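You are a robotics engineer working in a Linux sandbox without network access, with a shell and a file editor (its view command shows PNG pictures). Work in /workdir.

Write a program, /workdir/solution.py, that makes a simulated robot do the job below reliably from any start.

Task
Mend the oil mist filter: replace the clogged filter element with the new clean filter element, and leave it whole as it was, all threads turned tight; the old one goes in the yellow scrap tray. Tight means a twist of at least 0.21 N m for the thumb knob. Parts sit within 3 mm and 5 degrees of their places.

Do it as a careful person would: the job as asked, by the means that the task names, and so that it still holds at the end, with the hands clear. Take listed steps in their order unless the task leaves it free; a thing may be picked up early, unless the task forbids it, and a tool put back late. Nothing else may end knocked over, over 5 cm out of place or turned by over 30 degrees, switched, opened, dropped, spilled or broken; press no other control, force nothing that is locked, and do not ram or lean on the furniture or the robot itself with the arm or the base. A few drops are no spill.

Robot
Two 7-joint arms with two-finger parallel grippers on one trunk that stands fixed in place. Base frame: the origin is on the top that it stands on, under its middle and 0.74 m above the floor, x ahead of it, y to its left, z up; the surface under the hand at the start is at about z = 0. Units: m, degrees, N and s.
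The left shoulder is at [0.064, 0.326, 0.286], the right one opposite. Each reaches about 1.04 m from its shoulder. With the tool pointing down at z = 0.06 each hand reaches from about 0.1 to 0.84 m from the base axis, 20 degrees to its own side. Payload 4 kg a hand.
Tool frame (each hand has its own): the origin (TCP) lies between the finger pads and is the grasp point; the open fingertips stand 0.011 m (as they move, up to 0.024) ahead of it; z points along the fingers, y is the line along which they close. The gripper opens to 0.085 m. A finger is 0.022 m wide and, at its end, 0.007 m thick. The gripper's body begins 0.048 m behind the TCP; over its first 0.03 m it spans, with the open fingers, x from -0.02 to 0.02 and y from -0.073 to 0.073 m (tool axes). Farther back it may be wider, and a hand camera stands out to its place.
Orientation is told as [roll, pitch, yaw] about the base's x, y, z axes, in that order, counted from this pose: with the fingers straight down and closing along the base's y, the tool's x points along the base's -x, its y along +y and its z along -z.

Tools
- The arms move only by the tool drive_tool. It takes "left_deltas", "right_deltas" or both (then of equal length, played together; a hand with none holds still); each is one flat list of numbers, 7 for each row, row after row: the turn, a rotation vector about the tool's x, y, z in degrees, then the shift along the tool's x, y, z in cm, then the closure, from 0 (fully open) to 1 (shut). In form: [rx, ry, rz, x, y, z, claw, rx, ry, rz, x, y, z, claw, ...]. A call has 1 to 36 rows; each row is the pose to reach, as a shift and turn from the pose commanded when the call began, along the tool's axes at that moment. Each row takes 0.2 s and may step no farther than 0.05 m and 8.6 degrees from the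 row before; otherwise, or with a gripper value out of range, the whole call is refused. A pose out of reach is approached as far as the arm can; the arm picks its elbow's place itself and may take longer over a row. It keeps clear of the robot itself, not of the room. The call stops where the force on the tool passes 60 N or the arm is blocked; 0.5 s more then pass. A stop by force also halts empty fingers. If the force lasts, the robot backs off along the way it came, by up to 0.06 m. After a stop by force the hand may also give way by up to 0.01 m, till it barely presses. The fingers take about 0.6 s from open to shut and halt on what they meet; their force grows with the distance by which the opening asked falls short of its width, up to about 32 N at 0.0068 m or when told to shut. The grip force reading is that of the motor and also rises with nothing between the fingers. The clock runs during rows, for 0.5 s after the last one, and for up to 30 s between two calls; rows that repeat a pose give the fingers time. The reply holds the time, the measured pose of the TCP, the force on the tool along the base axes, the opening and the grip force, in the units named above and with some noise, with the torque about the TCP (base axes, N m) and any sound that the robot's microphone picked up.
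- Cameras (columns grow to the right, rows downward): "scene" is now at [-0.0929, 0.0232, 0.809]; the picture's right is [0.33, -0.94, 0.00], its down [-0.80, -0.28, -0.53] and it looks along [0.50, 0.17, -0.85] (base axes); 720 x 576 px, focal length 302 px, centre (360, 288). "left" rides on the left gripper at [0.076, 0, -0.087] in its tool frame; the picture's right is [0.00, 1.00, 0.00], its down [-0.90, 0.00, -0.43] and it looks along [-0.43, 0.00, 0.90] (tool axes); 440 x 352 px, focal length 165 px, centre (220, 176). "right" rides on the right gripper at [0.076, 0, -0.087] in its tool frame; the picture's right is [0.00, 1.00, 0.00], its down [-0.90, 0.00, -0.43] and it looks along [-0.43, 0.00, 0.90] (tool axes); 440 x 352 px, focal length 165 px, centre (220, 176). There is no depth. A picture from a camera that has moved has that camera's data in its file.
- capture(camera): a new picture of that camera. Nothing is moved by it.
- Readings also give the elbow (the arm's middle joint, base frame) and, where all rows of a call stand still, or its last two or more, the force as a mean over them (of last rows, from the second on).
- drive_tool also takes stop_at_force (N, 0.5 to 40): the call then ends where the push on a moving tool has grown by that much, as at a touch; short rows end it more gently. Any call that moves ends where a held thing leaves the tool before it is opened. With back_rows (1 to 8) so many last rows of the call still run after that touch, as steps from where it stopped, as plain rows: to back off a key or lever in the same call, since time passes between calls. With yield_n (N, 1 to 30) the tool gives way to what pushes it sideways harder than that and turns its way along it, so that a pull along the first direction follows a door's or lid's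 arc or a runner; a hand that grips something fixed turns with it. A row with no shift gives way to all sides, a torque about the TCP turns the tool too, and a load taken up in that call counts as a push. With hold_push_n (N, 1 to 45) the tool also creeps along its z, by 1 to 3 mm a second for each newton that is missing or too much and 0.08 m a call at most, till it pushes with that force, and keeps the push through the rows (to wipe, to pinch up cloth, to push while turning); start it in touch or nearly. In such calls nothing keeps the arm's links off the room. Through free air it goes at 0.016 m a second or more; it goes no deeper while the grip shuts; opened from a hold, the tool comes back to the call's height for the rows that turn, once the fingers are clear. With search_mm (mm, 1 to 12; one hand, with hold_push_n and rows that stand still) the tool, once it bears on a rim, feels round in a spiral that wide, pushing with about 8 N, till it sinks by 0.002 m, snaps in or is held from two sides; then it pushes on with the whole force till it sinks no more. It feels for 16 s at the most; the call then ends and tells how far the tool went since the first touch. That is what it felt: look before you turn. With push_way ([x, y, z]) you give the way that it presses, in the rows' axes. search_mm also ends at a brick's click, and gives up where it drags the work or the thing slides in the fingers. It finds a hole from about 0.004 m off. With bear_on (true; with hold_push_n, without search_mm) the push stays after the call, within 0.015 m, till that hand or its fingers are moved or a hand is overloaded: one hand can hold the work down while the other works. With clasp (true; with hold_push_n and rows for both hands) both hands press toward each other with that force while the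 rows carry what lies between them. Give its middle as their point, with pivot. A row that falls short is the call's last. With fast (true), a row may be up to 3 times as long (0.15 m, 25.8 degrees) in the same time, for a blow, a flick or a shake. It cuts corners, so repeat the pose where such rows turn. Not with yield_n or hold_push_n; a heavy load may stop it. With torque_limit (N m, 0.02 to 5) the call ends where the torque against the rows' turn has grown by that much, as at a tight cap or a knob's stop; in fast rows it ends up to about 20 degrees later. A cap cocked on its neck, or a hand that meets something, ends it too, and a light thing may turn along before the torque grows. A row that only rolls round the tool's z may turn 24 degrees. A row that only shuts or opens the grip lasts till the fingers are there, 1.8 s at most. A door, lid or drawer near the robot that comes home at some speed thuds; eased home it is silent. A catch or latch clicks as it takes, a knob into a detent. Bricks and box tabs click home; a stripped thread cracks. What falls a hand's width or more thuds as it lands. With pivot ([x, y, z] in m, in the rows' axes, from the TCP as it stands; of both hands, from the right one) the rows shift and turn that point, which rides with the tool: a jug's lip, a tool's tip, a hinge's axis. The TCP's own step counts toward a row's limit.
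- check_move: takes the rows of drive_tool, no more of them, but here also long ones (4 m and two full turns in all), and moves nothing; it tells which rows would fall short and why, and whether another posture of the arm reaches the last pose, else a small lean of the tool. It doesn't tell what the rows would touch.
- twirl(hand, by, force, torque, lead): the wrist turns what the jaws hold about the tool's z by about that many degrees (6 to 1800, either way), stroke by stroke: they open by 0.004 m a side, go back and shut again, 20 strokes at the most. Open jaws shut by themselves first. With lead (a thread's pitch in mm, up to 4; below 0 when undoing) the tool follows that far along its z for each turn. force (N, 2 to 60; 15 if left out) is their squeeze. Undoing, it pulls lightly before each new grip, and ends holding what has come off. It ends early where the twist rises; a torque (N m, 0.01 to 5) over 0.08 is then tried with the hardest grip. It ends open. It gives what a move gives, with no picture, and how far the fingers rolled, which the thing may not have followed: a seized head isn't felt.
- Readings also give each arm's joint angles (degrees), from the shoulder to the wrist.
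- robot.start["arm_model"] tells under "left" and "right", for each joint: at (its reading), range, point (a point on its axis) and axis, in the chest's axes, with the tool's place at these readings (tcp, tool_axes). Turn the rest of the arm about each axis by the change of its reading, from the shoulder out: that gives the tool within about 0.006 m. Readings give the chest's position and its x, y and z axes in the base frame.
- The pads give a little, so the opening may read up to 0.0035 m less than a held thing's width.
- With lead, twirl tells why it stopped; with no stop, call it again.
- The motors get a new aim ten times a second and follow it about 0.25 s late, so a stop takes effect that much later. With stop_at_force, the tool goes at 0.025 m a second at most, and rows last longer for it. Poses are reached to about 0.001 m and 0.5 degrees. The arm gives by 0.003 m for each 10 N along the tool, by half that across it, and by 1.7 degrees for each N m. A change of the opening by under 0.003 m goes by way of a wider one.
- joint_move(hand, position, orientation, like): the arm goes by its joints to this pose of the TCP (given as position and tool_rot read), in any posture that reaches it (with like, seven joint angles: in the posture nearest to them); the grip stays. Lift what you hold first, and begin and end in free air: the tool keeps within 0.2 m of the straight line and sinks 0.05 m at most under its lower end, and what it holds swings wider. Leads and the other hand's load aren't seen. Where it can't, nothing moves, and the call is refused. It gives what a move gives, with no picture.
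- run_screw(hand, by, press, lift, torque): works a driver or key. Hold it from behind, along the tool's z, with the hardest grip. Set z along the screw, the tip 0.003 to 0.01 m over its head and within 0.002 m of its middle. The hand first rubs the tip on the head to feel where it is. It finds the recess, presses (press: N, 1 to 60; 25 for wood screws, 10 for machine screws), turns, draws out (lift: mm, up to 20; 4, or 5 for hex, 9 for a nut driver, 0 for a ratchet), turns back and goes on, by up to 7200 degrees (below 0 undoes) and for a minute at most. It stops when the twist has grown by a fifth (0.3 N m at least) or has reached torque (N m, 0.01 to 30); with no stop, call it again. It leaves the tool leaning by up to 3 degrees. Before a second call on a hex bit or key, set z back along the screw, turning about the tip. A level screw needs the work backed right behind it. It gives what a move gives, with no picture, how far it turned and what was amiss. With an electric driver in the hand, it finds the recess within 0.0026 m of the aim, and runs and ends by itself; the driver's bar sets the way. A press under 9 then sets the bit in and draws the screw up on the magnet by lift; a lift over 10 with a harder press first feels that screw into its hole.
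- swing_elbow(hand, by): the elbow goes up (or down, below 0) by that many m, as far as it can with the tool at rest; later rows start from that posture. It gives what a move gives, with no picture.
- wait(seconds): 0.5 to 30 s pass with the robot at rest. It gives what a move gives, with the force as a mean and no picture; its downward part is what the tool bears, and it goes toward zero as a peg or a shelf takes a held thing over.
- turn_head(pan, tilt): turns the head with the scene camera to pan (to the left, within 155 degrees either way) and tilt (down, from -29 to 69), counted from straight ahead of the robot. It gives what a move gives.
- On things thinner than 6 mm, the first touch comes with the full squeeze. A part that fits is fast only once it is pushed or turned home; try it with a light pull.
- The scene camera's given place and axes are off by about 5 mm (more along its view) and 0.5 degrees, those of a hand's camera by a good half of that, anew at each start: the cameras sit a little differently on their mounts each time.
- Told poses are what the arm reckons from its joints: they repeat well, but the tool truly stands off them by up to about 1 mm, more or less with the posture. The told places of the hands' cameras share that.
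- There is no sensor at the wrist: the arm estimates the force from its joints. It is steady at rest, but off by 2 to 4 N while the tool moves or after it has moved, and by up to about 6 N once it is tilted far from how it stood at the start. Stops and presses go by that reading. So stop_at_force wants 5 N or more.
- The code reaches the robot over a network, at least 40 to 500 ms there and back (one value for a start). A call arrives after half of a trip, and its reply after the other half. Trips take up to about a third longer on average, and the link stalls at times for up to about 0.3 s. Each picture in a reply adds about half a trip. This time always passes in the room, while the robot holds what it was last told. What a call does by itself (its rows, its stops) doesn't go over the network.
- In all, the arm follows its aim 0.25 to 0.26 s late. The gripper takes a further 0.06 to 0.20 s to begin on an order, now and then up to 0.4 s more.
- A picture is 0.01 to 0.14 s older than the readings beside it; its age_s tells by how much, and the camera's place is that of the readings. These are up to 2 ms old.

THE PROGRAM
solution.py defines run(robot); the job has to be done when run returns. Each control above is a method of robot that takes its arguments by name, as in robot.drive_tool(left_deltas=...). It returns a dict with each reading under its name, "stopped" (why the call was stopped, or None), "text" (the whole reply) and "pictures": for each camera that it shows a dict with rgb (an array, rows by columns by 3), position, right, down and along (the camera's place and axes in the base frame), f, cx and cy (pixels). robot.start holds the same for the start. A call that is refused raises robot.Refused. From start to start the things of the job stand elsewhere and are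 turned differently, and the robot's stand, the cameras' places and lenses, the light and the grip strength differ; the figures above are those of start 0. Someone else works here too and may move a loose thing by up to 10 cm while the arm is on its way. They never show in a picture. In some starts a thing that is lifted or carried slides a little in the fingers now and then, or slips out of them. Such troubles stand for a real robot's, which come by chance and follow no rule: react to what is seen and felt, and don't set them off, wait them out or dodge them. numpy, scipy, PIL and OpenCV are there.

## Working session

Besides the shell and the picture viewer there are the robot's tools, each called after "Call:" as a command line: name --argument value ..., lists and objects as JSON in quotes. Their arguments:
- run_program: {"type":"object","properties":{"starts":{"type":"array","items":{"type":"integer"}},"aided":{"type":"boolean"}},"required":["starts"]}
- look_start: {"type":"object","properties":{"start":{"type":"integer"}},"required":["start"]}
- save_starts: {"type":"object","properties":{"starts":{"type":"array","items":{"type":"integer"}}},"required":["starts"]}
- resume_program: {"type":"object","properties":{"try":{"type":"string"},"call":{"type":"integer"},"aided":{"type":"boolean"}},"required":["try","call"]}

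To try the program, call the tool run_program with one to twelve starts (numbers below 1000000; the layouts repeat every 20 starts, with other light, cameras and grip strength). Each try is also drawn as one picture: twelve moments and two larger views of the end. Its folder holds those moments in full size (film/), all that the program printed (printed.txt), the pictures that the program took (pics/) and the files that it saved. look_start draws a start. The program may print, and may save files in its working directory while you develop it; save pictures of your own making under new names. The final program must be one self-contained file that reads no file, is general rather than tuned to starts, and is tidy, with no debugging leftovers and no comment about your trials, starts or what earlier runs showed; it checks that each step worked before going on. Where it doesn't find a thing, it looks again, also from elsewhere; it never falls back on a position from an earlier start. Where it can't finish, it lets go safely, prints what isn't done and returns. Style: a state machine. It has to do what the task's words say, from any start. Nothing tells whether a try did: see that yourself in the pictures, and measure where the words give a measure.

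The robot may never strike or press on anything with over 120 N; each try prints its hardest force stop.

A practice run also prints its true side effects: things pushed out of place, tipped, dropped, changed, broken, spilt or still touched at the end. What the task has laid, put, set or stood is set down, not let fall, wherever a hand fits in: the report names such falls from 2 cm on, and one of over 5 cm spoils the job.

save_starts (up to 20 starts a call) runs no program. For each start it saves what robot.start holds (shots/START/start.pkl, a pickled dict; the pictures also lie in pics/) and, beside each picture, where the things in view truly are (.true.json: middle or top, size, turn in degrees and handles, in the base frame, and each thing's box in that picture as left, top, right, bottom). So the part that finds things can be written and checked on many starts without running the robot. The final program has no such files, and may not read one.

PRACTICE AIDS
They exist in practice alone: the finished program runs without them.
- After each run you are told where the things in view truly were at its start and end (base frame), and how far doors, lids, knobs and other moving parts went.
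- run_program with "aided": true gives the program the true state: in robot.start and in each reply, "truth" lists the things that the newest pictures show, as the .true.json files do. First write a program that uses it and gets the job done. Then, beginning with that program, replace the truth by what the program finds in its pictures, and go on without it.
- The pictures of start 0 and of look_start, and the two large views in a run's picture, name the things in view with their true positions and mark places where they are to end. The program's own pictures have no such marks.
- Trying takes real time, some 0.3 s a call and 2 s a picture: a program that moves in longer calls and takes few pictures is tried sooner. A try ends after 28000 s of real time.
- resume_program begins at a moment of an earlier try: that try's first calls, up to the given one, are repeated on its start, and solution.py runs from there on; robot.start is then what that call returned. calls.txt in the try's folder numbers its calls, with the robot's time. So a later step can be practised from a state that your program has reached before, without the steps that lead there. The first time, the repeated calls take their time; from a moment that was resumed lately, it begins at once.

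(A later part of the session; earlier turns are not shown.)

```bash
cd /workdir; cat src/a_see.py
```

```text
"""Replace the element of the oil mist filter.

The filter is a stack of round parts on a threaded rod. They are taken off one by one and set on
the table, the clogged element goes in the scrap tray, and the stack is built up again around the
clean element. Lengths are in metres, angles in degrees, places in the robot's base frame.
"""
from collections import Counter
from enum import Enum, auto

import cv2
import numpy as np
from scipy.optimize import least_squares
from scipy.spatial import ConvexHull, cKDTree
from scipy.spatial.transform import Rotation

# ---------------------------------------------------------------------------------- geometry

UP = np.array([0.0, 0.0, 1.0])
FINGERS_DOWN = np.diag([1.0, -1.0, -1.0])


def ramp(value, zero, one):
    return np.clip((value - zero) / (one - zero), 0, 1)


def unit(vectors):
    return vectors / np.maximum(np.linalg.norm(vectors, axis=-1, keepdims=True), 1e-9)


def wrap(angle):
    return (angle + 180) % 360 - 180


def bearing(vector):
    return np.degrees(np.arctan2(vector[1], vector[0]))


def apart(a, b):
    """Distance as seen from above."""
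    return np.linalg.norm((a - b)[..., :2], axis=-1)


def at_height(point, z):
    return np.array([point[0], point[1], z])


def turn(axes, angles):
    return Rotation.from_euler(axes, angles, degrees=True).as_matrix()


def from_rotvec(vector):
    return Rotation.from_rotvec(vector, degrees=True).as_matrix()


def to_rotvec(matrix):
    return Rotation.from_matrix(matrix).as_rotvec(degrees=True)


def tipped(axis):
    """The smallest rotation that takes the vertical to this axis."""
    angle = np.degrees(np.arctan2(np.hypot(axis[0], axis[1]), axis[2]))
    return turn("zyz", [-bearing(axis), angle, bearing(axis)])


def grid(xs, ys, zs):
    return np.stack(np.meshgrid(xs, ys, zs, indexing="ij"), -1).reshape(-1, 3).astype(float)


def span(low, high, step=0.008):
    return np.linspace(low, high, int(np.ceil(abs(high - low) / step - 1e-6)) + 1)


def lathe(*profile):
    """Points on a round body about the z axis, from its (height, diameter) pairs."""
    heights, diameters = np.array(profile).T
    zs = np.union1d(heights, span(heights[0], heights[-1]))[:, None]
    radii = np.interp(zs, heights, diameters) / 2
    angles = np.linspace(0, 2 * np.pi, 24, endpoint=False)
    rings = np.broadcast_arrays(radii * np.cos(angles), radii * np.sin(angles), zs)
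    return np.stack(rings, -1).reshape(-1, 3)


def tube(start, end, diameter):
    length = np.linalg.norm(np.subtract(end, start))
    return lathe((0, diameter), (length, diameter)) @ tipped(np.subtract(end, start)).T + start


# ------------------------------------------------------------------------------------ things

PLATE_TOP = 0.016
ROD_TOP = 0.145
TRAY_FLOOR = 0.004


class Thing:
    """A convex body of known shape and colour, and where it was last seen."""

    def __init__(self, name, colour, cloud):
        self.name, self.colour, self.cloud = name, colour, cloud
        self.corners = cloud[ConvexHull(cloud).vertices]
        self.centre, self.rotation = None, np.eye(3)

    def points(self):
        return self.cloud @ self.rotation.T + self.centre


class Part(Thing):
    """A round part of the filter; seat is the height of its middle in the whole filter."""

    def __init__(self, name, colour, *profile):
        self.height = profile[-1][0] - profile[0][0]
        self.seat = profile[0][0] + self.height / 2
        self.diameter = max(diameter for _, diameter in profile)
        self.handled = False  # it has been lifted
        self.resting = False  # it was last set down, not dropped
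        super().__init__(name, colour, lathe(*profile) - self.seat * UP)


def make_parts():
    """The clean element, then the filter's parts from the bottom up."""
    return (
        Part("clean filter element", "pale", (0.046, 0.042), (0.102, 0.042)),
        Part("clogged filter element", "brown", (0.046, 0.042), (0.102, 0.042)),
        Part("seal disc", "red", (0.102, 0.043), (0.1065, 0.044), (0.111, 0.043)),
        Part("filter housing", "blue", (0.040, 0.058), (0.114, 0.058), (0.116, 0.054)),
        Part("charcoal disc", "dark", (0.116, 0.049), (0.131, 0.050), (0.132, 0.049)),
        Part("vent hood", "pale", (0.126, 0.044), (0.135, 0.058), (0.137, 0.0545)),
        Part("thumb knob", "dark", (0.137, 0.018), (0.1437, 0.031), (0.156, 0.031)),
    )


def make_furniture():
    """The plate of the filter's stand, the scrap tray and the leaflet."""
    plate = grid(span(-0.065, 0.065), span(-0.065, 0.065), [0, PLATE_TOP])
    rim = np.concatenate([grid(span(-0.068, 0.068), [-0.055, 0.055], [0.003, 0.03]),
                          grid([-0.075, 0.075], span(-0.048, 0.048), [0.003, 0.03])])
    sheet = grid([-0.096, -0.092], span(-0.212, 0.212, 0.015), span(0, 0.265, 0.015))
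    sheet[:, 0] += 0.58 * sheet[:, 2]
    return (Thing("filter stand", "grey", plate), Thing("scrap tray", "yellow", rim),
            Thing("leaflet", "grey", sheet))


# ------------------------------------------------------------------------------------ seeing

class View:
    """One picture with its camera, a map for each colour, and a mask of what is hidden."""

    def __init__(self, picture, mount, robot):
        self.robot = robot
        self.told_position = np.array(picture["position"], float)
        self.told_axes = np.array([picture[key] for key in ("right", "down", "along")], float)
        self.focal = picture["f"]
        self.middle = np.array([picture["cx"], picture["cy"]]) - 0.5
        self.correct(mount)
        self.rgb = cv2.GaussianBlur(np.asarray(picture["rgb"]).astype(np.float32), (0, 0), 0.7)
        self.log = np.log(self.rgb + 6)
        self.maps = self.colour_maps()
        self.hide([])

    def colour_maps(self):
        """Colours are judged against the wooden top, which cancels exposure and colour cast."""
        red, green, blue = self.log.transpose(2, 0, 1)
        features = np.stack([red - green, green - blue, green])
        wood = (abs(features[0] - 0.23) < 0.12) & (abs(features[1] - 0.37) < 0.15) & (green > 3.8)
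        usual = np.median(features[:, wood], axis=1) if wood.any() else [0.23, 0.37, 4.8]
        redder, yellower, lighter = features - np.float32(usual)[:, None, None]
        cooler = -1.35 * redder - 2.2 * yellower
        blueness = ramp(cooler, 1.25, 1.7)
        grey = ramp(cooler, 0.25, 0.6) - blueness
        return {
            "grey": grey,
            "pale": grey * ramp(lighter, -1.3, -0.7),
            "dark": grey * ramp(lighter, 0.25, -0.1),
            "blue": blueness,
            "red": ramp(redder - 0.3 * yellower, 0.2, 0.4),
            "yellow": ramp(yellower - 1.5 * abs(redder), 0.08, 0.25) * ramp(lighter, -1.4, -1.0),
            "brown": ramp(cooler, 0.4, 0.1) * ramp(lighter, 0.0, -0.6),
        }

    def correct(self, mount):
        """Apply the camera's shift and turn on its mount."""
        self.position = self.told_position + mount[:3] @ self.told_axes
        self.axes = from_rotvec(mount[3:]) @ self.told_axes

    def depth(self, points):
        return (points - self.position) @ self.axes[2]

    def project(self, points):
        local = (points - self.position) @ self.axes.T
        return self.middle + self.focal * local[..., :2] / np.maximum(local[..., 2:], 0.01)

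    def hide(self, clouds):
        """Leave out of account whatever the robot and these convex bodies cover."""
        self.seen = np.ones(self.rgb.shape[:2], np.float32)
        for cloud in self.robot + clouds:
            ahead = cloud[self.depth(cloud) > 0.02]
            if len(ahead) > 2:
                hull = cv2.convexHull(np.round(self.project(ahead)).astype(np.int32))
                cv2.fillConvexPoly(self.seen, hull, 0)
        return self


def sample(image, pixels):
    table = pixels.reshape(len(pixels), -1, 2).astype(np.float32)
    values = [cv2.remap(image, table[k:k + 30000], None, cv2.INTER_LINEAR)
              for k in range(0, len(table), 30000)]
    return np.concatenate(values).reshape(pixels.shape[:-1] + image.shape[2:])


def outline(pixels, count, sides):
    """Evenly spaced points round each set of pixels, their normals, and how they are mixed."""
    angles = np.linspace(0, 2 * np.pi, sides, endpoint=False)
    first = np.argmax(np.c_[np.cos(angles), np.sin(angles)] @ pixels.transpose(0, 2, 1), axis=2)
    second = np.roll(first, -1, axis=1)
    each = np.arange(len(pixels))[:, None]
    chords = pixels[each, second] - pixels[each, first]
    lengths = np.linalg.norm(chords, axis=2)
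    ends = np.cumsum(lengths, axis=1)
    along = ends[:, -1:] * (np.arange(count) + 0.5) / count
    side = each, np.minimum((ends[:, None, :] < along[:, :, None]).sum(2), sides - 1)
    share = (1 - (ends[side] - along) / np.maximum(lengths[side], 1e-9))[..., None]
    points = pixels[each, first[side]] + share * chords[side]
    return points, unit(chords[side][..., ::-1] * [1, -1]), (first[side], second[side], share)


def border(view, colour, inner, outer):
    """How clearly a patch of this colour ends between pairs of pixels, and which are in sight."""
    inside, outside = sample(view.maps[colour], inner), sample(view.maps[colour], outer)
    contrast = ramp(np.abs(sample(view.log, inner) - sample(view.log, outer)).max(-1), 0.15, 0.5)
    seen = sample(view.seen, inner) * sample(view.seen, outer)
    return np.maximum(inside - outside, 0.6 * inside * contrast) * seen, seen


def match(views, thing, centres, rotation, slack):
    """Scores from 0 to 1 for the thing's outline being at each of these centres."""
    total = 0
    for view in views:
        corners = view.project(centres[:, None] + thing.corners @ rotation.T)
        points, normals, _ = outline(corners, 28, 16)
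        margin = np.clip(view.focal * slack / view.depth(centres), 1.8, 12)[:, None, None] * normals
        edge, seen = border(view, thing.colour, points - margin, points + margin)
        filled = sample(view.maps[thing.colour], 0.6 * points + 0.4 * points.mean(1, keepdims=True))
        total = total + edge.mean(1) / np.maximum(seen.mean(1), 0.7) * (0.4 + 0.6 * filled.mean(1))
    return total / len(views)


def search(views, thing, centres, rotations, slack):
    """The best (score, centre, rotation) among these."""
    for view in views:
        depth = max(np.median(view.depth(centres)), 0.1)
        size = max(int(view.focal * np.ptp(thing.corners[:, 0]) / depth), 3)
        cover = sample(cv2.blur(view.maps[thing.colour] * view.seen, (size, size)),
                       view.project(centres))
        centres = centres[cover >= min(0.25, cover.max())][:20000 if cover.any() else 1]
    best = (-1.0, None, None)
    for rotation in rotations:
        scores = match(views, thing, centres, rotation, slack)
        if scores.max() > best[0]:
            best = scores.max(), centres[scores.argmax()], rotation
    return best


def edges_near(view, colour, corners, reach):
    """Find a body's true outline within reach pixels; gives the misfit of moved corners."""
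    points, normals, mixing = outline(view.project(corners)[None], 120, 64)
    first, second, share = (item[0] for item in mixing)
    steps = np.arange(-reach, reach + 0.01, 0.25)

    def across(shift):
        return points[0][:, None] + (steps + shift)[:, None] * normals[0][:, None]

    edge, _ = border(view, colour, across(-2), across(2))
    slope = np.linalg.norm(sample(view.rgb, across(0.6)) - sample(view.rgb, across(-0.6)), axis=-1)
    best = np.argmax(edge ** 2 * np.sqrt(slope) * np.exp(-0.5 * (steps / reach) ** 2), axis=1)
    peak = (abs(steps - steps[best, None]) <= 1.5) * slope ** 3 + 1e-9
    targets = points[0] + (peak @ steps / peak.sum(1))[:, None] * normals[0]
    weights = edge[np.arange(len(best)), best] ** 2

    def misfit(moved):
        pixels = view.project(moved)
        gaps = ((pixels[first] * (1 - share) + pixels[second] * share - targets) * normals[0]).sum(1)
        return weights * np.sign(gaps) * np.sqrt(np.log1p((4 * gaps / reach) ** 2))

    return misfit


def fit(model, spreads):
    """The changes, about as large as spreads, that lay a model's outlines on the pictures.

    model(changes) lists (view, colour, corners) for each outline.
    """
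    spreads = np.array(spreads, float)
    scaled = np.zeros(len(spreads))
    for reach in (8, 4, 2.5, 2):
        misfits = [edges_near(*entry, reach) for entry in model(scaled * spreads)]

        def residuals(trial):
            entries = zip(misfits, model(trial * spreads))
            return np.concatenate([misfit(entry[2]) for misfit, entry in entries] + [2 * trial])

        scaled = least_squares(residuals, scaled, max_nfev=12).x
    return scaled * spreads


def refine(views, thing, centre, rotation, rise=0.0, tilt=0.0, spin=0.0):
    """A finer (score, centre, rotation); rise, tilt and spin tell how unsure these are."""
    def pose(changes):
        return centre + changes[:3], from_rotvec(changes[3:]) @ rotation

    def model(changes):
        place, attitude = pose(changes)
        return [(view, thing.colour, thing.corners @ attitude.T + place) for view in views]

    place, attitude = pose(fit(model, [0.01, 0.01, rise, tilt, tilt, spin]))
    return match(views, thing, place[None], attitude, 0.002)[0], place, attitude


def around(centre, radius, step, heights):
    return grid(span(-radius, radius, step), span(-radius, radius, step), heights) + at_height(centre, 0)
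```

```bash
cd /workdir; cat src/b_arm.py
```

```text
# -------------------------------------------------------------------------------------- arms

UPPER_ARM, FOREARM, HAND = 0.4208, 0.3143, 0.3095
WIDE_OPEN = 0.085
TOUCH = 5.0


class Mishap(Exception):
    """A move did not go as meant; the job can go on after a new look."""


class Stuck(Exception):
    """The job cannot be finished."""


def finger_reach(opening):
    """How far the fingertips stand ahead of the TCP at this opening."""
    return 0.011 + 0.93 * (np.sqrt(0.05715 ** 2 - (opening / 2 - 0.0049) ** 2) - 0.043)


def hand_boxes(narrow, wide):
    """Half of a hand that works between two openings, as x, y, z ranges in the tool's axes."""
    tips, inner, outer = finger_reach(narrow), narrow / 2, wide / 2
    return np.array([
        [(-0.011, 0.011), (inner, outer + 0.008), (tips - 0.016, tips)],
        [(-0.012, 0.012), (inner, outer + 0.018), (tips - 0.040, tips - 0.016)],
        [(-0.020, 0.020), (inner, outer + 0.032), (-0.048, tips - 0.040)],
        [(-0.020, 0.020), (0.0, 0.073), (-0.078, -0.048)],
        [(-0.045, 0.045), (0.0, 0.050), (-0.350, -0.078)],
        [(0.045, 0.100), (0.0, 0.035), (-0.190, -0.075)],
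    ])


def gaps(boxes, position, rotation, obstacles):
    """The distance from each box of the hand to the nearest obstacle point."""
    near = obstacles[apart(obstacles, position - 0.1 * rotation[:, 2]) < 0.2]
    local = (near - position) @ rotation
    local[:, 1] = abs(local[:, 1])
    outside = np.maximum(np.maximum(boxes[:, None, :, 0] - local, local - boxes[:, None, :, 1]), 0)
    return np.linalg.norm(outside, axis=2).min(axis=1, initial=1.0)


class Link:
    """The robot, with its newest readings."""

    def __init__(self, robot):
        self.robot, self.readings = robot, dict(robot.start)

    def call(self, control, **arguments):
        try:
            reply = getattr(self.robot, control)(**arguments)
        except self.robot.Refused as refusal:
            raise Mishap(f"{control} was refused: {refusal}") from refusal
        self.readings.update(reply)
        return reply


class Arm:
    """One arm with its gripper and camera."""

    def __init__(self, link, side, rest_azimuth):
        self.link, self.side = link, side
        self.mirror = 1 if side == "right" else -1
        foot = link.readings["arm_model"][side]["point"][0]
        self.shoulder = at_height(foot, 0) + link.readings["chest position"]
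        self.rest = self.station(rest_azimuth, 0.32, 0.25), turn("z", rest_azimuth) @ FINGERS_DOWN
        self.mount, self.calibrated = np.zeros(6), False
        self.opening = WIDE_OPEN

    def reading(self, name):
        return np.array(self.link.readings[f"{self.side}_{name}"], float)

    @property
    def position(self):
        return self.reading("position")

    @property
    def rotation(self):
        return turn("xyz", self.reading("tool_rot")) @ turn("z", 180) @ FINGERS_DOWN

    def azimuth(self, point):
        return bearing(point - self.shoulder)

    def station(self, azimuth, radius, z):
        return at_height(self.shoulder + turn("z", azimuth) @ [radius, 0, 0], z)

    def twist(self, position, rotation):
        """How far the hand's camera side is turned from pointing away from the shoulder."""
        return wrap(bearing(rotation[:, 0]) - self.azimuth(position))

    def posture(self, position, rotation):
        """The joint angles for a pose with the elbow up, or None if it is out of reach."""
        wrist = position - HAND * rotation[:, 2] - self.shoulder
        stretch = np.linalg.norm(wrist)
        if not 0.25 < stretch < 0.728:
            return None
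        at_elbow = (UPPER_ARM ** 2 + FOREARM ** 2 - stretch ** 2) / (2 * UPPER_ARM * FOREARM)
        at_shoulder = (UPPER_ARM ** 2 + stretch ** 2 - FOREARM ** 2) / (2 * UPPER_ARM * stretch)
        bend = 180 - np.degrees(np.arccos(at_elbow))
        pitch = np.degrees(np.arccos(wrist[2] / stretch) - np.arccos(at_shoulder))
        hand = turn("yz", [pitch + bend, bearing(wrist)]).T @ rotation @ turn("z", 180)
        swivel, flex = bearing(hand[:, 2]), np.degrees(np.arccos(np.clip(hand[2, 2], -1, 1)))
        roll = bearing(turn("yz", [flex, swivel]).T @ hand[:, 0])
        if flex > 114 or max(abs(swivel), abs(roll), abs(bearing(wrist))) > 165:
            return None
        angles = np.array([bearing(wrist), pitch, 0, bend, -swivel, flex, -roll])
        angles[::2] *= self.mirror
        return angles

    def column(self):
        return lathe((0, 0.1), (0.16, 0.1), (0.26, 0.13), (0.34, 0.12)) + at_height(self.shoulder, 0)

    def links(self):
        elbow, wrist = self.reading("elbow"), self.position - HAND * self.rotation[:, 2]
        return [tube(self.shoulder, elbow, 0.12), tube(elbow, wrist, 0.11)]

    def hand(self):
        """The corners of the hand's boxes, with a margin, from the fingertips back."""
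        width = float(self.reading("grip_width"))
        return [(grid(*box) * [1, side, 1]) @ self.rotation.T + self.position
                for box in hand_boxes(width, width) + [-0.003, 0.003] for side in (1, -1)]

    def drive(self, rotvec, shift, count, **options):
        """Turn and shift in the tool's axes in so many even rows; gives why it stopped, if it did."""
        closure = float(np.clip(1 - self.opening / WIDE_OPEN, 0, 1))
        whole = np.r_[rotvec, 100 * np.asarray(shift)]
        rows = [[*(whole * k / count).tolist(), closure] for k in range(1, count + 1)]
        reply = self.link.call("drive_tool", **{f"{self.side}_deltas": sum(rows, [])}, **options)
        if "left the tool" in (reply["stopped"] or ""):
            raise Mishap("a part left the fingers")
        return reply["stopped"]

    def move(self, position, rotation=None, step=0.03, guard=None):
        """Go straight to a pose. With a guard force, stop at a touch and tell whether there was one."""
        rotation = self.rotation if rotation is None else rotation
        options = {} if guard is None else {"stop_at_force": guard}
        for _ in range(2):
            shift = (position - self.position) @ self.rotation
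            rotvec = to_rotvec(self.rotation.T @ rotation)
            count = max(np.linalg.norm(shift) / step, np.linalg.norm(rotvec) / 7)
            stopped = self.drive(rotvec, shift, int(np.clip(np.ceil(count), 1, 36)), **options)
            if stopped and guard is not None:
                return True
            if stopped:
                raise Mishap(f"the {self.side} arm was stopped: {stopped}")
            if np.linalg.norm(position - self.position) < 0.0025:
                return False
        raise Mishap(f"the {self.side} arm fell short of its aim")

    def roll(self, angle, advance=0.0, **options):
        """Roll about the tool's z, going so far along it."""
        return self.drive(angle * UP, advance * UP, max(2, int(np.ceil(abs(angle) / 20))), **options)

    def grip(self, opening):
        self.opening = min(opening, WIDE_OPEN)
        self.drive(np.zeros(3), np.zeros(3), 1)

    def swing(self, position, rotation):
        """Go to a pose by the joints, ending with the elbow up."""
        posture = self.posture(position, rotation)
        if posture is None:
            raise Mishap(f"a pose is out of the {self.side} arm's reach")
        told = rotation @ FINGERS_DOWN @ turn("z", 180)
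        yaw = bearing(told[:, 0])
        unturned = turn("z", -yaw) @ told
        roll, pitch = bearing(unturned[1, 1:] * [1, -1]), bearing(unturned[::2, 0] * [1, -1])
        reply = self.link.call("joint_move", hand=self.side, position=position.tolist(),
                               orientation=[float(roll), float(pitch), float(yaw)],
                               like=posture.tolist())
        if reply["stopped"]:
            raise Mishap(f"the {self.side} arm was stopped: {reply['stopped']}")
```

```bash
cd /workdir; sed -n 1,430p src/c_job.py
```

```text
# ------------------------------------------------------------------------------------- bench

CLEAR_HEIGHT = 0.168
SWING_RADIUS = 0.37
RIGHT_LIMIT = -0.43
BENCH_MIDDLE, BENCH_RADIUS = np.array([0.3, 0.17, 0.0]), 0.6


def is_upright(part):
    return part.rotation[2, 2] > 0.995


def on_end(rotation):
    return abs(rotation[2, 2]) > 0.7


def half_height(part, rotation):
    """How high a part's middle is over its lowest point."""
    level = np.hypot(rotation[0, 2], rotation[1, 2])
    return (part.height * abs(rotation[2, 2]) + part.diameter * level) / 2


def good_score(thing):
    return 0.25 if thing.colour == "brown" else 0.42


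class Bench:
    """What is known of the things on the table, kept up to date from pictures."""

    def __init__(self, link, arms):
        self.link, self.arms = link, arms
        self.parts = make_parts()
        self.stand, self.tray, self.leaflet = make_furniture()
        self.stack = list(self.parts[1:])
        self.head_post = [lathe((0, 0.12), (0.04, 0.12)), tube([0, 0, 0.1], [-0.15, 0, 0.75], 0.07),
                          grid(span(-0.06, 0.07), [-0.035, 0, 0.035], span(0, 0.17, 0.02))]
        self.clutter = np.zeros((0, 3))

    def known(self, things, but=None):
        return [thing for thing in things if thing is not but and thing.centre is not None]

    def stand_middle(self):
        """The stand's foot ring and rod."""
        if self.stand.centre is None:
            return []
        return [lathe((PLATE_TOP, 0.07), (0.044, 0.07)) + self.stand.centre,
                lathe((0.044, 0.007), (ROD_TOP, 0.007)) + self.stand.centre]

    def obstacles(self, arm, but):
        """Points on everything that this arm's hand has to keep off."""
        other, = (each for each in self.arms if each is not arm)
        things = self.known([*self.parts, self.stand, self.tray, self.leaflet], but)
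        edge = grid(span(0, 0.8, 0.02), [RIGHT_LIMIT], span(0, 0.6, 0.02))
        return np.concatenate([thing.points() for thing in things] + self.stand_middle() + self.head_post
                              + [edge, arm.column(), other.column()] + other.links() + other.hand())

    def capture(self, arm=None):
        """A new view from a hand's camera or, with no arm, from the head's."""
        camera = arm.side if arm else "scene"
        picture = self.link.call("capture", camera=camera)["pictures"][camera]
        robot = list(self.head_post)
        for each in self.arms:
            robot += [each.column()] + (each.hand()[:8] if each is arm else each.links() + each.hand())
        return View(picture, arm.mount if arm else np.zeros(6), robot)

    def masked(self, views, thing, on_rod=False):
        """The views with the robot and all that could be taken for this thing left out."""
        others = [] if on_rod else self.known([*self.parts, self.leaflet], thing)
        clouds = [other.points() for other in others] + ([] if on_rod else self.stand_middle())
        return [view.hide(clouds) for view in views]

    def note(self, thing, centre, rotation):
        thing.centre, thing.rotation = centre, rotation
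        if thing is self.stand:
            for part in self.stack:
                part.centre, part.rotation = at_height(centre, part.seat), np.eye(3)

    def find_flat(self, view, thing, middle, radius):
        """The (score, centre, rotation) of the stand, the tray or the leaflet."""
        yaws = {self.stand: range(0, 90, 9), self.tray: range(0, 180, 9), self.leaflet: range(-32, 33, 4)}
        views = self.masked([view], thing)
        _, centre, rotation = search(views, thing, around(middle, radius, 0.01, [0]),
                                     [turn("z", yaw) for yaw in yaws[thing]], 0.01)
        return refine(views, thing, centre, rotation, spin=8)

    def find_again(self, view, thing, radius):
        """The (score, centre, rotation) of a thing that may have been slid along the table."""
        if not isinstance(thing, Part):
            return self.find_flat(view, thing, thing.centre, radius)
        views = self.masked([view], thing, self.over_stand(thing))
        centres = around(thing.centre, radius, 0.004, [thing.centre[2]])
        _, centre, rotation = search(views, thing, centres, [thing.rotation], 0.004)
        return refine(views, thing, centre, rotation)

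    def find_anyhow(self, views, part, middle, radius, ruled_out=()):
        """The (score, centre, rotation) of a part that may stand, lean or lie, or sit on the rod."""
        attitudes = [turn("yz", [tilt, yaw]) for tilt, yaws in (
            (0, [0]), (22, range(0, 360, 60)), (55, range(0, 360, 45)), (90, range(0, 180, 15)))
            for yaw in yaws]

        def best(centres, rotation, on_rod):
            for place in ruled_out:
                centres = centres[np.linalg.norm(centres - place, axis=1) > 0.02]
            return (*search(views, part, centres, [rotation], 0.004), on_rod)

        self.masked(views, part)
        found = [best(around(middle, radius, 0.005, half_height(part, rotation) + span(0, PLATE_TOP)),
                      rotation, False) for rotation in attitudes]
        if part.handled:
            self.masked(views, part, on_rod=True)
            heights = span(part.seat, ROD_TOP + part.height / 2, 0.005)
            found += [best(around(self.stand.centre, 0.025, 0.005, heights), rotation, True)
                      for rotation in attitudes[:7]]
        found.sort(key=lambda entry: -entry[0])
        return max((refine(self.masked(views, part, on_rod), part, centre, rotation, rise=0.005, tilt=12)
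                    for _, centre, rotation, on_rod in found[:4]), key=lambda entry: entry[0])

    def refresh(self, view, but=None):
        """Follow the things that are plainly no longer where they were; tells if there were any."""
        moved = False
        loose = [part for part in self.parts if part not in self.stack]
        for thing in self.known([self.stand, self.tray, *loose], but):
            views = self.masked([view], thing)
            in_sight = sample(view.seen, view.project(thing.points())).mean() > 0.6
            if not in_sight or match(views, thing, thing.centre[None], thing.rotation, 0.012)[0] > 0.5:
                continue
            score, centre, rotation = self.find_again(view, thing, 0.12)
            if score > 1.4 * good_score(thing) and apart(centre, thing.centre) > 0.03 * view.depth(centre):
                self.note(thing, centre, rotation)
                moved = True
        return moved

    def sight_stand(self, view):
        """Measure the stand from close above; tells how far it has moved."""
        score, centre, rotation = self.find_again(view, self.stand, 0.12)
        if score < good_score(self.stand):
            raise Mishap("the filter stand is not under the hand")
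        shift = apart(centre, self.stand.centre)
        if shift > 0.0008:
            self.note(self.stand, centre, rotation)
        return shift

    def map_clutter(self, view):
        """Note where the table is not seen to be bare wood."""
        green = view.log[..., 1]
        relief = cv2.morphologyEx(green, cv2.MORPH_GRADIENT, np.ones((3, 3), np.uint8))
        coloured = sum(view.maps[colour] for colour in ("grey", "blue", "red", "yellow"))
        bare = np.float32((coloured < 0.5) & (relief < 0.22))
        places = around(BENCH_MIDDLE, BENCH_RADIUS, 0.003, [0])
        self.clutter = places[sample(bare, view.project(places)) < 0.5]

    def free_spots(self, part, worker):
        """Places on the table for a part: roomy ones near the filter come first."""
        spots = around(BENCH_MIDDLE, BENCH_RADIUS, 0.01, [0])
        reach = apart(spots, worker.shoulder)
        spots = spots[(0.29 < reach) & (reach < 0.64) & (spots[:, 0] > 0.13)
                      & (spots[:, 1] > RIGHT_LIMIT + 0.13)]
        obstacles = self.obstacles(worker, part)
        low = np.concatenate([self.clutter, obstacles[obstacles[:, 2] < 0.1]])
        tall = obstacles[(0.1 <= obstacles[:, 2]) & (obstacles[:, 2] < 0.2)]
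        room = np.minimum(cKDTree(low[:, :2]).query(spots[:, :2])[0] - part.diameter / 2,
                          cKDTree(tall[:, :2]).query(spots[:, :2])[0] - 0.08)
        order = np.argsort(apart(spots, self.stand.centre) - 15 * np.minimum(room, 0.05))
        return spots[order[room[order] > 0.012]]

    def over_stand(self, part):
        return apart(part.centre, self.stand.centre) < 0.03 and part.centre[2] > 0.05

    def in_tray(self, part):
        local = (part.centre - self.tray.centre) @ self.tray.rotation
        return np.all(abs(local) < [0.055, 0.035, 0.04])


# --------------------------------------------------------------------------------------- job

THREAD_PITCH = 0.001
THREAD_START = 0.143
TIGHT_TORQUE = 0.35
GRIP_SLACK = 0.018
VISITS_PER_STEP = 12


class Goal(Enum):
    TABLE = "stand the {} on the table"
    TRAY = "put the {} in the scrap tray"
    ROD = "fit the {} on the filter"


class State(Enum):
    SURVEY = auto()
    CALIBRATE = auto()
    NEXT_STEP = auto()
    APPROACH = auto()
    SEARCH = auto()
    STUDY = auto()
    GRASP = auto()
    UNSCREW = auto()
    LIFT = auto()
    TURN_UP = auto()
    SET_DOWN = auto()
    MOUNT = auto()
    TIGHTEN = auto()
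    CHECK_SEAT = auto()
    RECOVER = auto()
    FINISH = auto()
    DONE = auto()


class Job:
    """The state machine: each state is the method of its name and gives the next state."""

    def __init__(self, robot):
        self.link = Link(robot)
        self.arms = Arm(self.link, "right", 16), Arm(self.link, "left", 59)
        self.bench = Bench(self.link, self.arms)
        self.clean, self.clogged, *covers = self.bench.parts
        self.knob = covers[-1]
        self.steps = ([(self.clean, Goal.TABLE)] + [(part, Goal.TABLE) for part in covers[::-1]]
                      + [(self.clogged, Goal.TRAY)] + [(part, Goal.ROD) for part in (self.clean, *covers)]
                      + [(self.clogged, Goal.TRAY)])
        self.worker = self.arm = self.arms[0]  # the arm for the filter, and the one now at work
        self.hold = None                       # the held part's centre and rotation in the tool's axes
        self.aim = None                        # the pose in which the part is to be grasped
        self.failed_grasps, self.ruled_out = [], []
        self.visits = Counter()

    @property
    def part(self):
        return self.steps[0][0]

    @property
    def goal(self):
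        return self.steps[0][1]

    def run(self):
        state = State.SURVEY
        try:
            while state is not State.DONE:
                self.visits[state] += 1
                if self.visits[state] > VISITS_PER_STEP:
                    raise Stuck(f"{state.name.lower()} was tried too often")
                try:
                    state = getattr(self, state.name.lower())()
                except Mishap as mishap:
                    print(f"In {state.name.lower()}: {mishap}")
                    if state not in (State.SURVEY, State.FINISH):
                        state = State.RECOVER
            print("The filter is whole and tight, with the clean element in it and the old one in the tray.")
        except Stuck as reason:
            self.let_go()
            left = "; ".join(dict.fromkeys(goal.value.format(part.name) for part, goal in self.steps))
            print(f"Stopped, as {reason}. Not done: {left or 'move the hands clear'}.")

    # ------------------------------------------------------------------------------ states

    def survey(self):
        """Clear the view and find the leaflet, the filter, the tray and the bare table."""
        for arm in self.arms:
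            arm.move(arm.station(arm.azimuth(arm.position), 0.28, 0.26), step=0.04)
            arm.swing(*arm.rest)
        bench = self.bench
        for view in self.lookouts():
            for thing in (bench.leaflet, bench.stand, bench.tray):
                if thing.centre is None:
                    score, centre, rotation = bench.find_flat(view, thing, BENCH_MIDDLE, BENCH_RADIUS)
                    if score > good_score(thing):
                        bench.note(thing, centre, rotation)
            if not len(bench.clutter):
                bench.map_clutter(view)
            if len(bench.known([bench.stand, bench.tray])) == 2:
                return State.CALIBRATE
        raise Stuck("the filter or the scrap tray was not found")

    def calibrate(self):
        """Look at the filter from several sides: this gives its axis and the camera's true mount."""
        bench, stand = self.bench, self.bench.stand
        arm = self.worker = self.choose_worker()
        self.travel(arm, *self.over_rod(0.2))
        views = [bench.capture(arm)]
        if bench.sight_stand(views[0]) > 0.03:
            return State.CALIBRATE
        arm.move(*self.over_rod(0.182))
        low, high = self.sweep()
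        for angle in (0, high, low - high):
            arm.roll(-angle)
            views.append(bench.capture(arm))
        things = [stand] + [part for part in bench.stack if part is self.knob]

        def model(changes):
            outlines = []
            for view in views:
                view.correct(changes[3:])
                outlines += [(view, thing.colour, thing.corners @ (turn("z", changes[2]) @ thing.rotation).T
                              + thing.centre + [*changes[:2], 0]) for thing in things]
            return outlines

        bench.masked(views, stand, on_rod=True)
        changes = fit(model, [0.01, 0.01, 5] + [0.003] * 3 + [0.3] * 3)
        model(changes)
        bench.note(stand, stand.centre + [*changes[:2], 0], turn("z", changes[2]) @ stand.rotation)
        scores = [match([view], stand, stand.centre[None], stand.rotation, 0.002)[0]
                  for view in bench.masked(views, stand)]
        if min(scores) < good_score(stand):
            return State.CALIBRATE
        arm.mount, arm.calibrated = changes[3:], True
        return State.SEARCH if self.part.centre is None else State.APPROACH

    def next_step(self):
        self.steps.pop(0)
        self.visits.clear()
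        self.failed_grasps, self.ruled_out = [], []
        return State.APPROACH if self.steps else State.FINISH

    def approach(self):
        """Come down over the part in two stages, making sure at each that it is still there."""
        bench, part = self.bench, self.part
        self.worker = self.choose_worker()
        if not self.worker.calibrated:
            return State.CALIBRATE
        arm, position, rotation = self.plan_grasp()
        reach = position - part.centre
        self.travel(arm, position, rotation)
        for close in (False, True):
            if close:
                arm.move(part.centre + reach + 0.045 * UP, rotation)
            view = bench.capture(arm)
            if not close and bench.refresh(view, but=part):
                return State.APPROACH
            if part in bench.stack and bench.sight_stand(view) > 0.01:
                return State.APPROACH
            score, centre, _ = bench.find_again(view, part, 0.004 if part in bench.stack else 0.12)
            if part in bench.stack:
                if score > 0.7 * good_score(part):
                    break
                raise Stuck(f"the {part.name} is not seen in its place on the filter")
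            if score < good_score(part):
                return State.SEARCH
            shift, part.centre = apart(centre, part.centre), centre
            if shift > 0.012:
                return State.STUDY
            if self.goal_is_met(arm, rotation):
                return State.NEXT_STEP
        self.aim = part.centre + reach, rotation
        return State.UNSCREW if part is self.knob and self.is_centred() else State.GRASP

    def search(self):
        """Look for the part all over the table, from one place after another."""
        for view in self.lookouts():
            self.bench.refresh(view, but=self.part)
            score, centre, rotation = self.bench.find_anyhow([view], self.part, BENCH_MIDDLE, BENCH_RADIUS,
                                                             self.ruled_out)
            if score > good_score(self.part):
                self.bench.note(self.part, centre, rotation)
                return State.STUDY
        raise Stuck(f"the {self.part.name} was not found")

    def study(self):
        """Tell from three close views just where the part is and how it lies."""
        bench, part = self.bench, self.part
        arm, stations = self.viewpoints(part.centre)
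        views = []
        for position, rotation in stations:
            self.travel(arm, position, rotation)
            views.append(bench.capture(arm))
        score, centre, rotation = bench.find_anyhow(views, part, part.centre, 0.13)
        if score < 0.9 * good_score(part):
            self.ruled_out.append(part.centre)
            return State.SEARCH
        axis = rotation[:, 2] * np.sign(rotation[2, 2] or 1)
        foot = centre[2] - part.height / 2
        if axis[2] > 0.985:
            axis = UP
            level = min((0, TRAY_FLOOR, PLATE_TOP), key=lambda height: abs(height - foot))
            centre = centre + (level - foot) * UP * (abs(level - foot) < 0.006)
        bench.note(part, centre, tipped(axis))
        self.ruled_out = []
        seated = self.is_centred() and abs(centre[2] - part.seat) < 0.003
        if self.goal is Goal.ROD and seated and part is not self.knob and not self.visits[State.CHECK_SEAT]:
            return State.CHECK_SEAT
        return State.APPROACH

    def grasp(self):
        arm, (position, rotation) = self.arm, self.aim
        self.failed_grasps.append(rotation)
        self.close_on_part(position, rotation)
        self.failed_grasps.pop()
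        offset = (self.part.centre - arm.position) @ arm.rotation
        self.hold = offset * [1, 0, 1], rotation.T @ self.part.rotation
        return State.LIFT

    def unscrew(self):
        """Undo the knob stroke by stroke, until it follows a light pull."""
        arm, knob = self.arm, self.knob
        low, high = self.sweep()
        arm.roll(arm.twist(arm.position, arm.rotation) - low)
        self.close_on_part(*self.over_rod(self.grasp_height(knob), low))
        offset = (knob.centre - arm.position) @ arm.rotation
        rise = THREAD_PITCH * (high - low) / 360
        for _ in range(int(0.011 / rise)):
            if arm.roll(low - high, -rise):
                raise Mishap("the hand was stopped while undoing the knob")
            knob.centre = knob.centre + rise * UP
            if knob.centre[2] - knob.height / 2 > THREAD_START - 0.0015 and self.follows_pull():
                self.hold = offset * [1, 0, 1], FINGERS_DOWN
                return State.LIFT
            arm.grip(knob.diameter + 0.012)
            arm.roll(high - low)
            arm.grip(0)
        raise Mishap("the knob has not come off")

    def lift(self):
        arm, part = self.arm, self.part
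        on_rod = self.bench.over_stand(part)
        part.handled, part.resting = True, False
        if part in self.bench.stack:
            self.bench.stack.remove(part)
        top = at_height(arm.position, max(self.safe_height(arm), arm.position[2]))
        if arm.move(top, step=0.02, guard=15 if on_rod else None):
            self.release(part.centre)
            raise Mishap(f"the {part.name} caught on the rod")
        self.check_grip()
        if (arm.rotation @ self.hold[1])[2, 2] < 0.7 and part is not self.clogged:
            return State.TURN_UP
        square = self.hold[1][2, 2] < -0.995
        return State.MOUNT if self.goal is Goal.ROD and arm is self.worker and square else State.SET_DOWN

    def turn_up(self):
        """Hand a lying or upturned part over, top first, to the other hand held level."""
```

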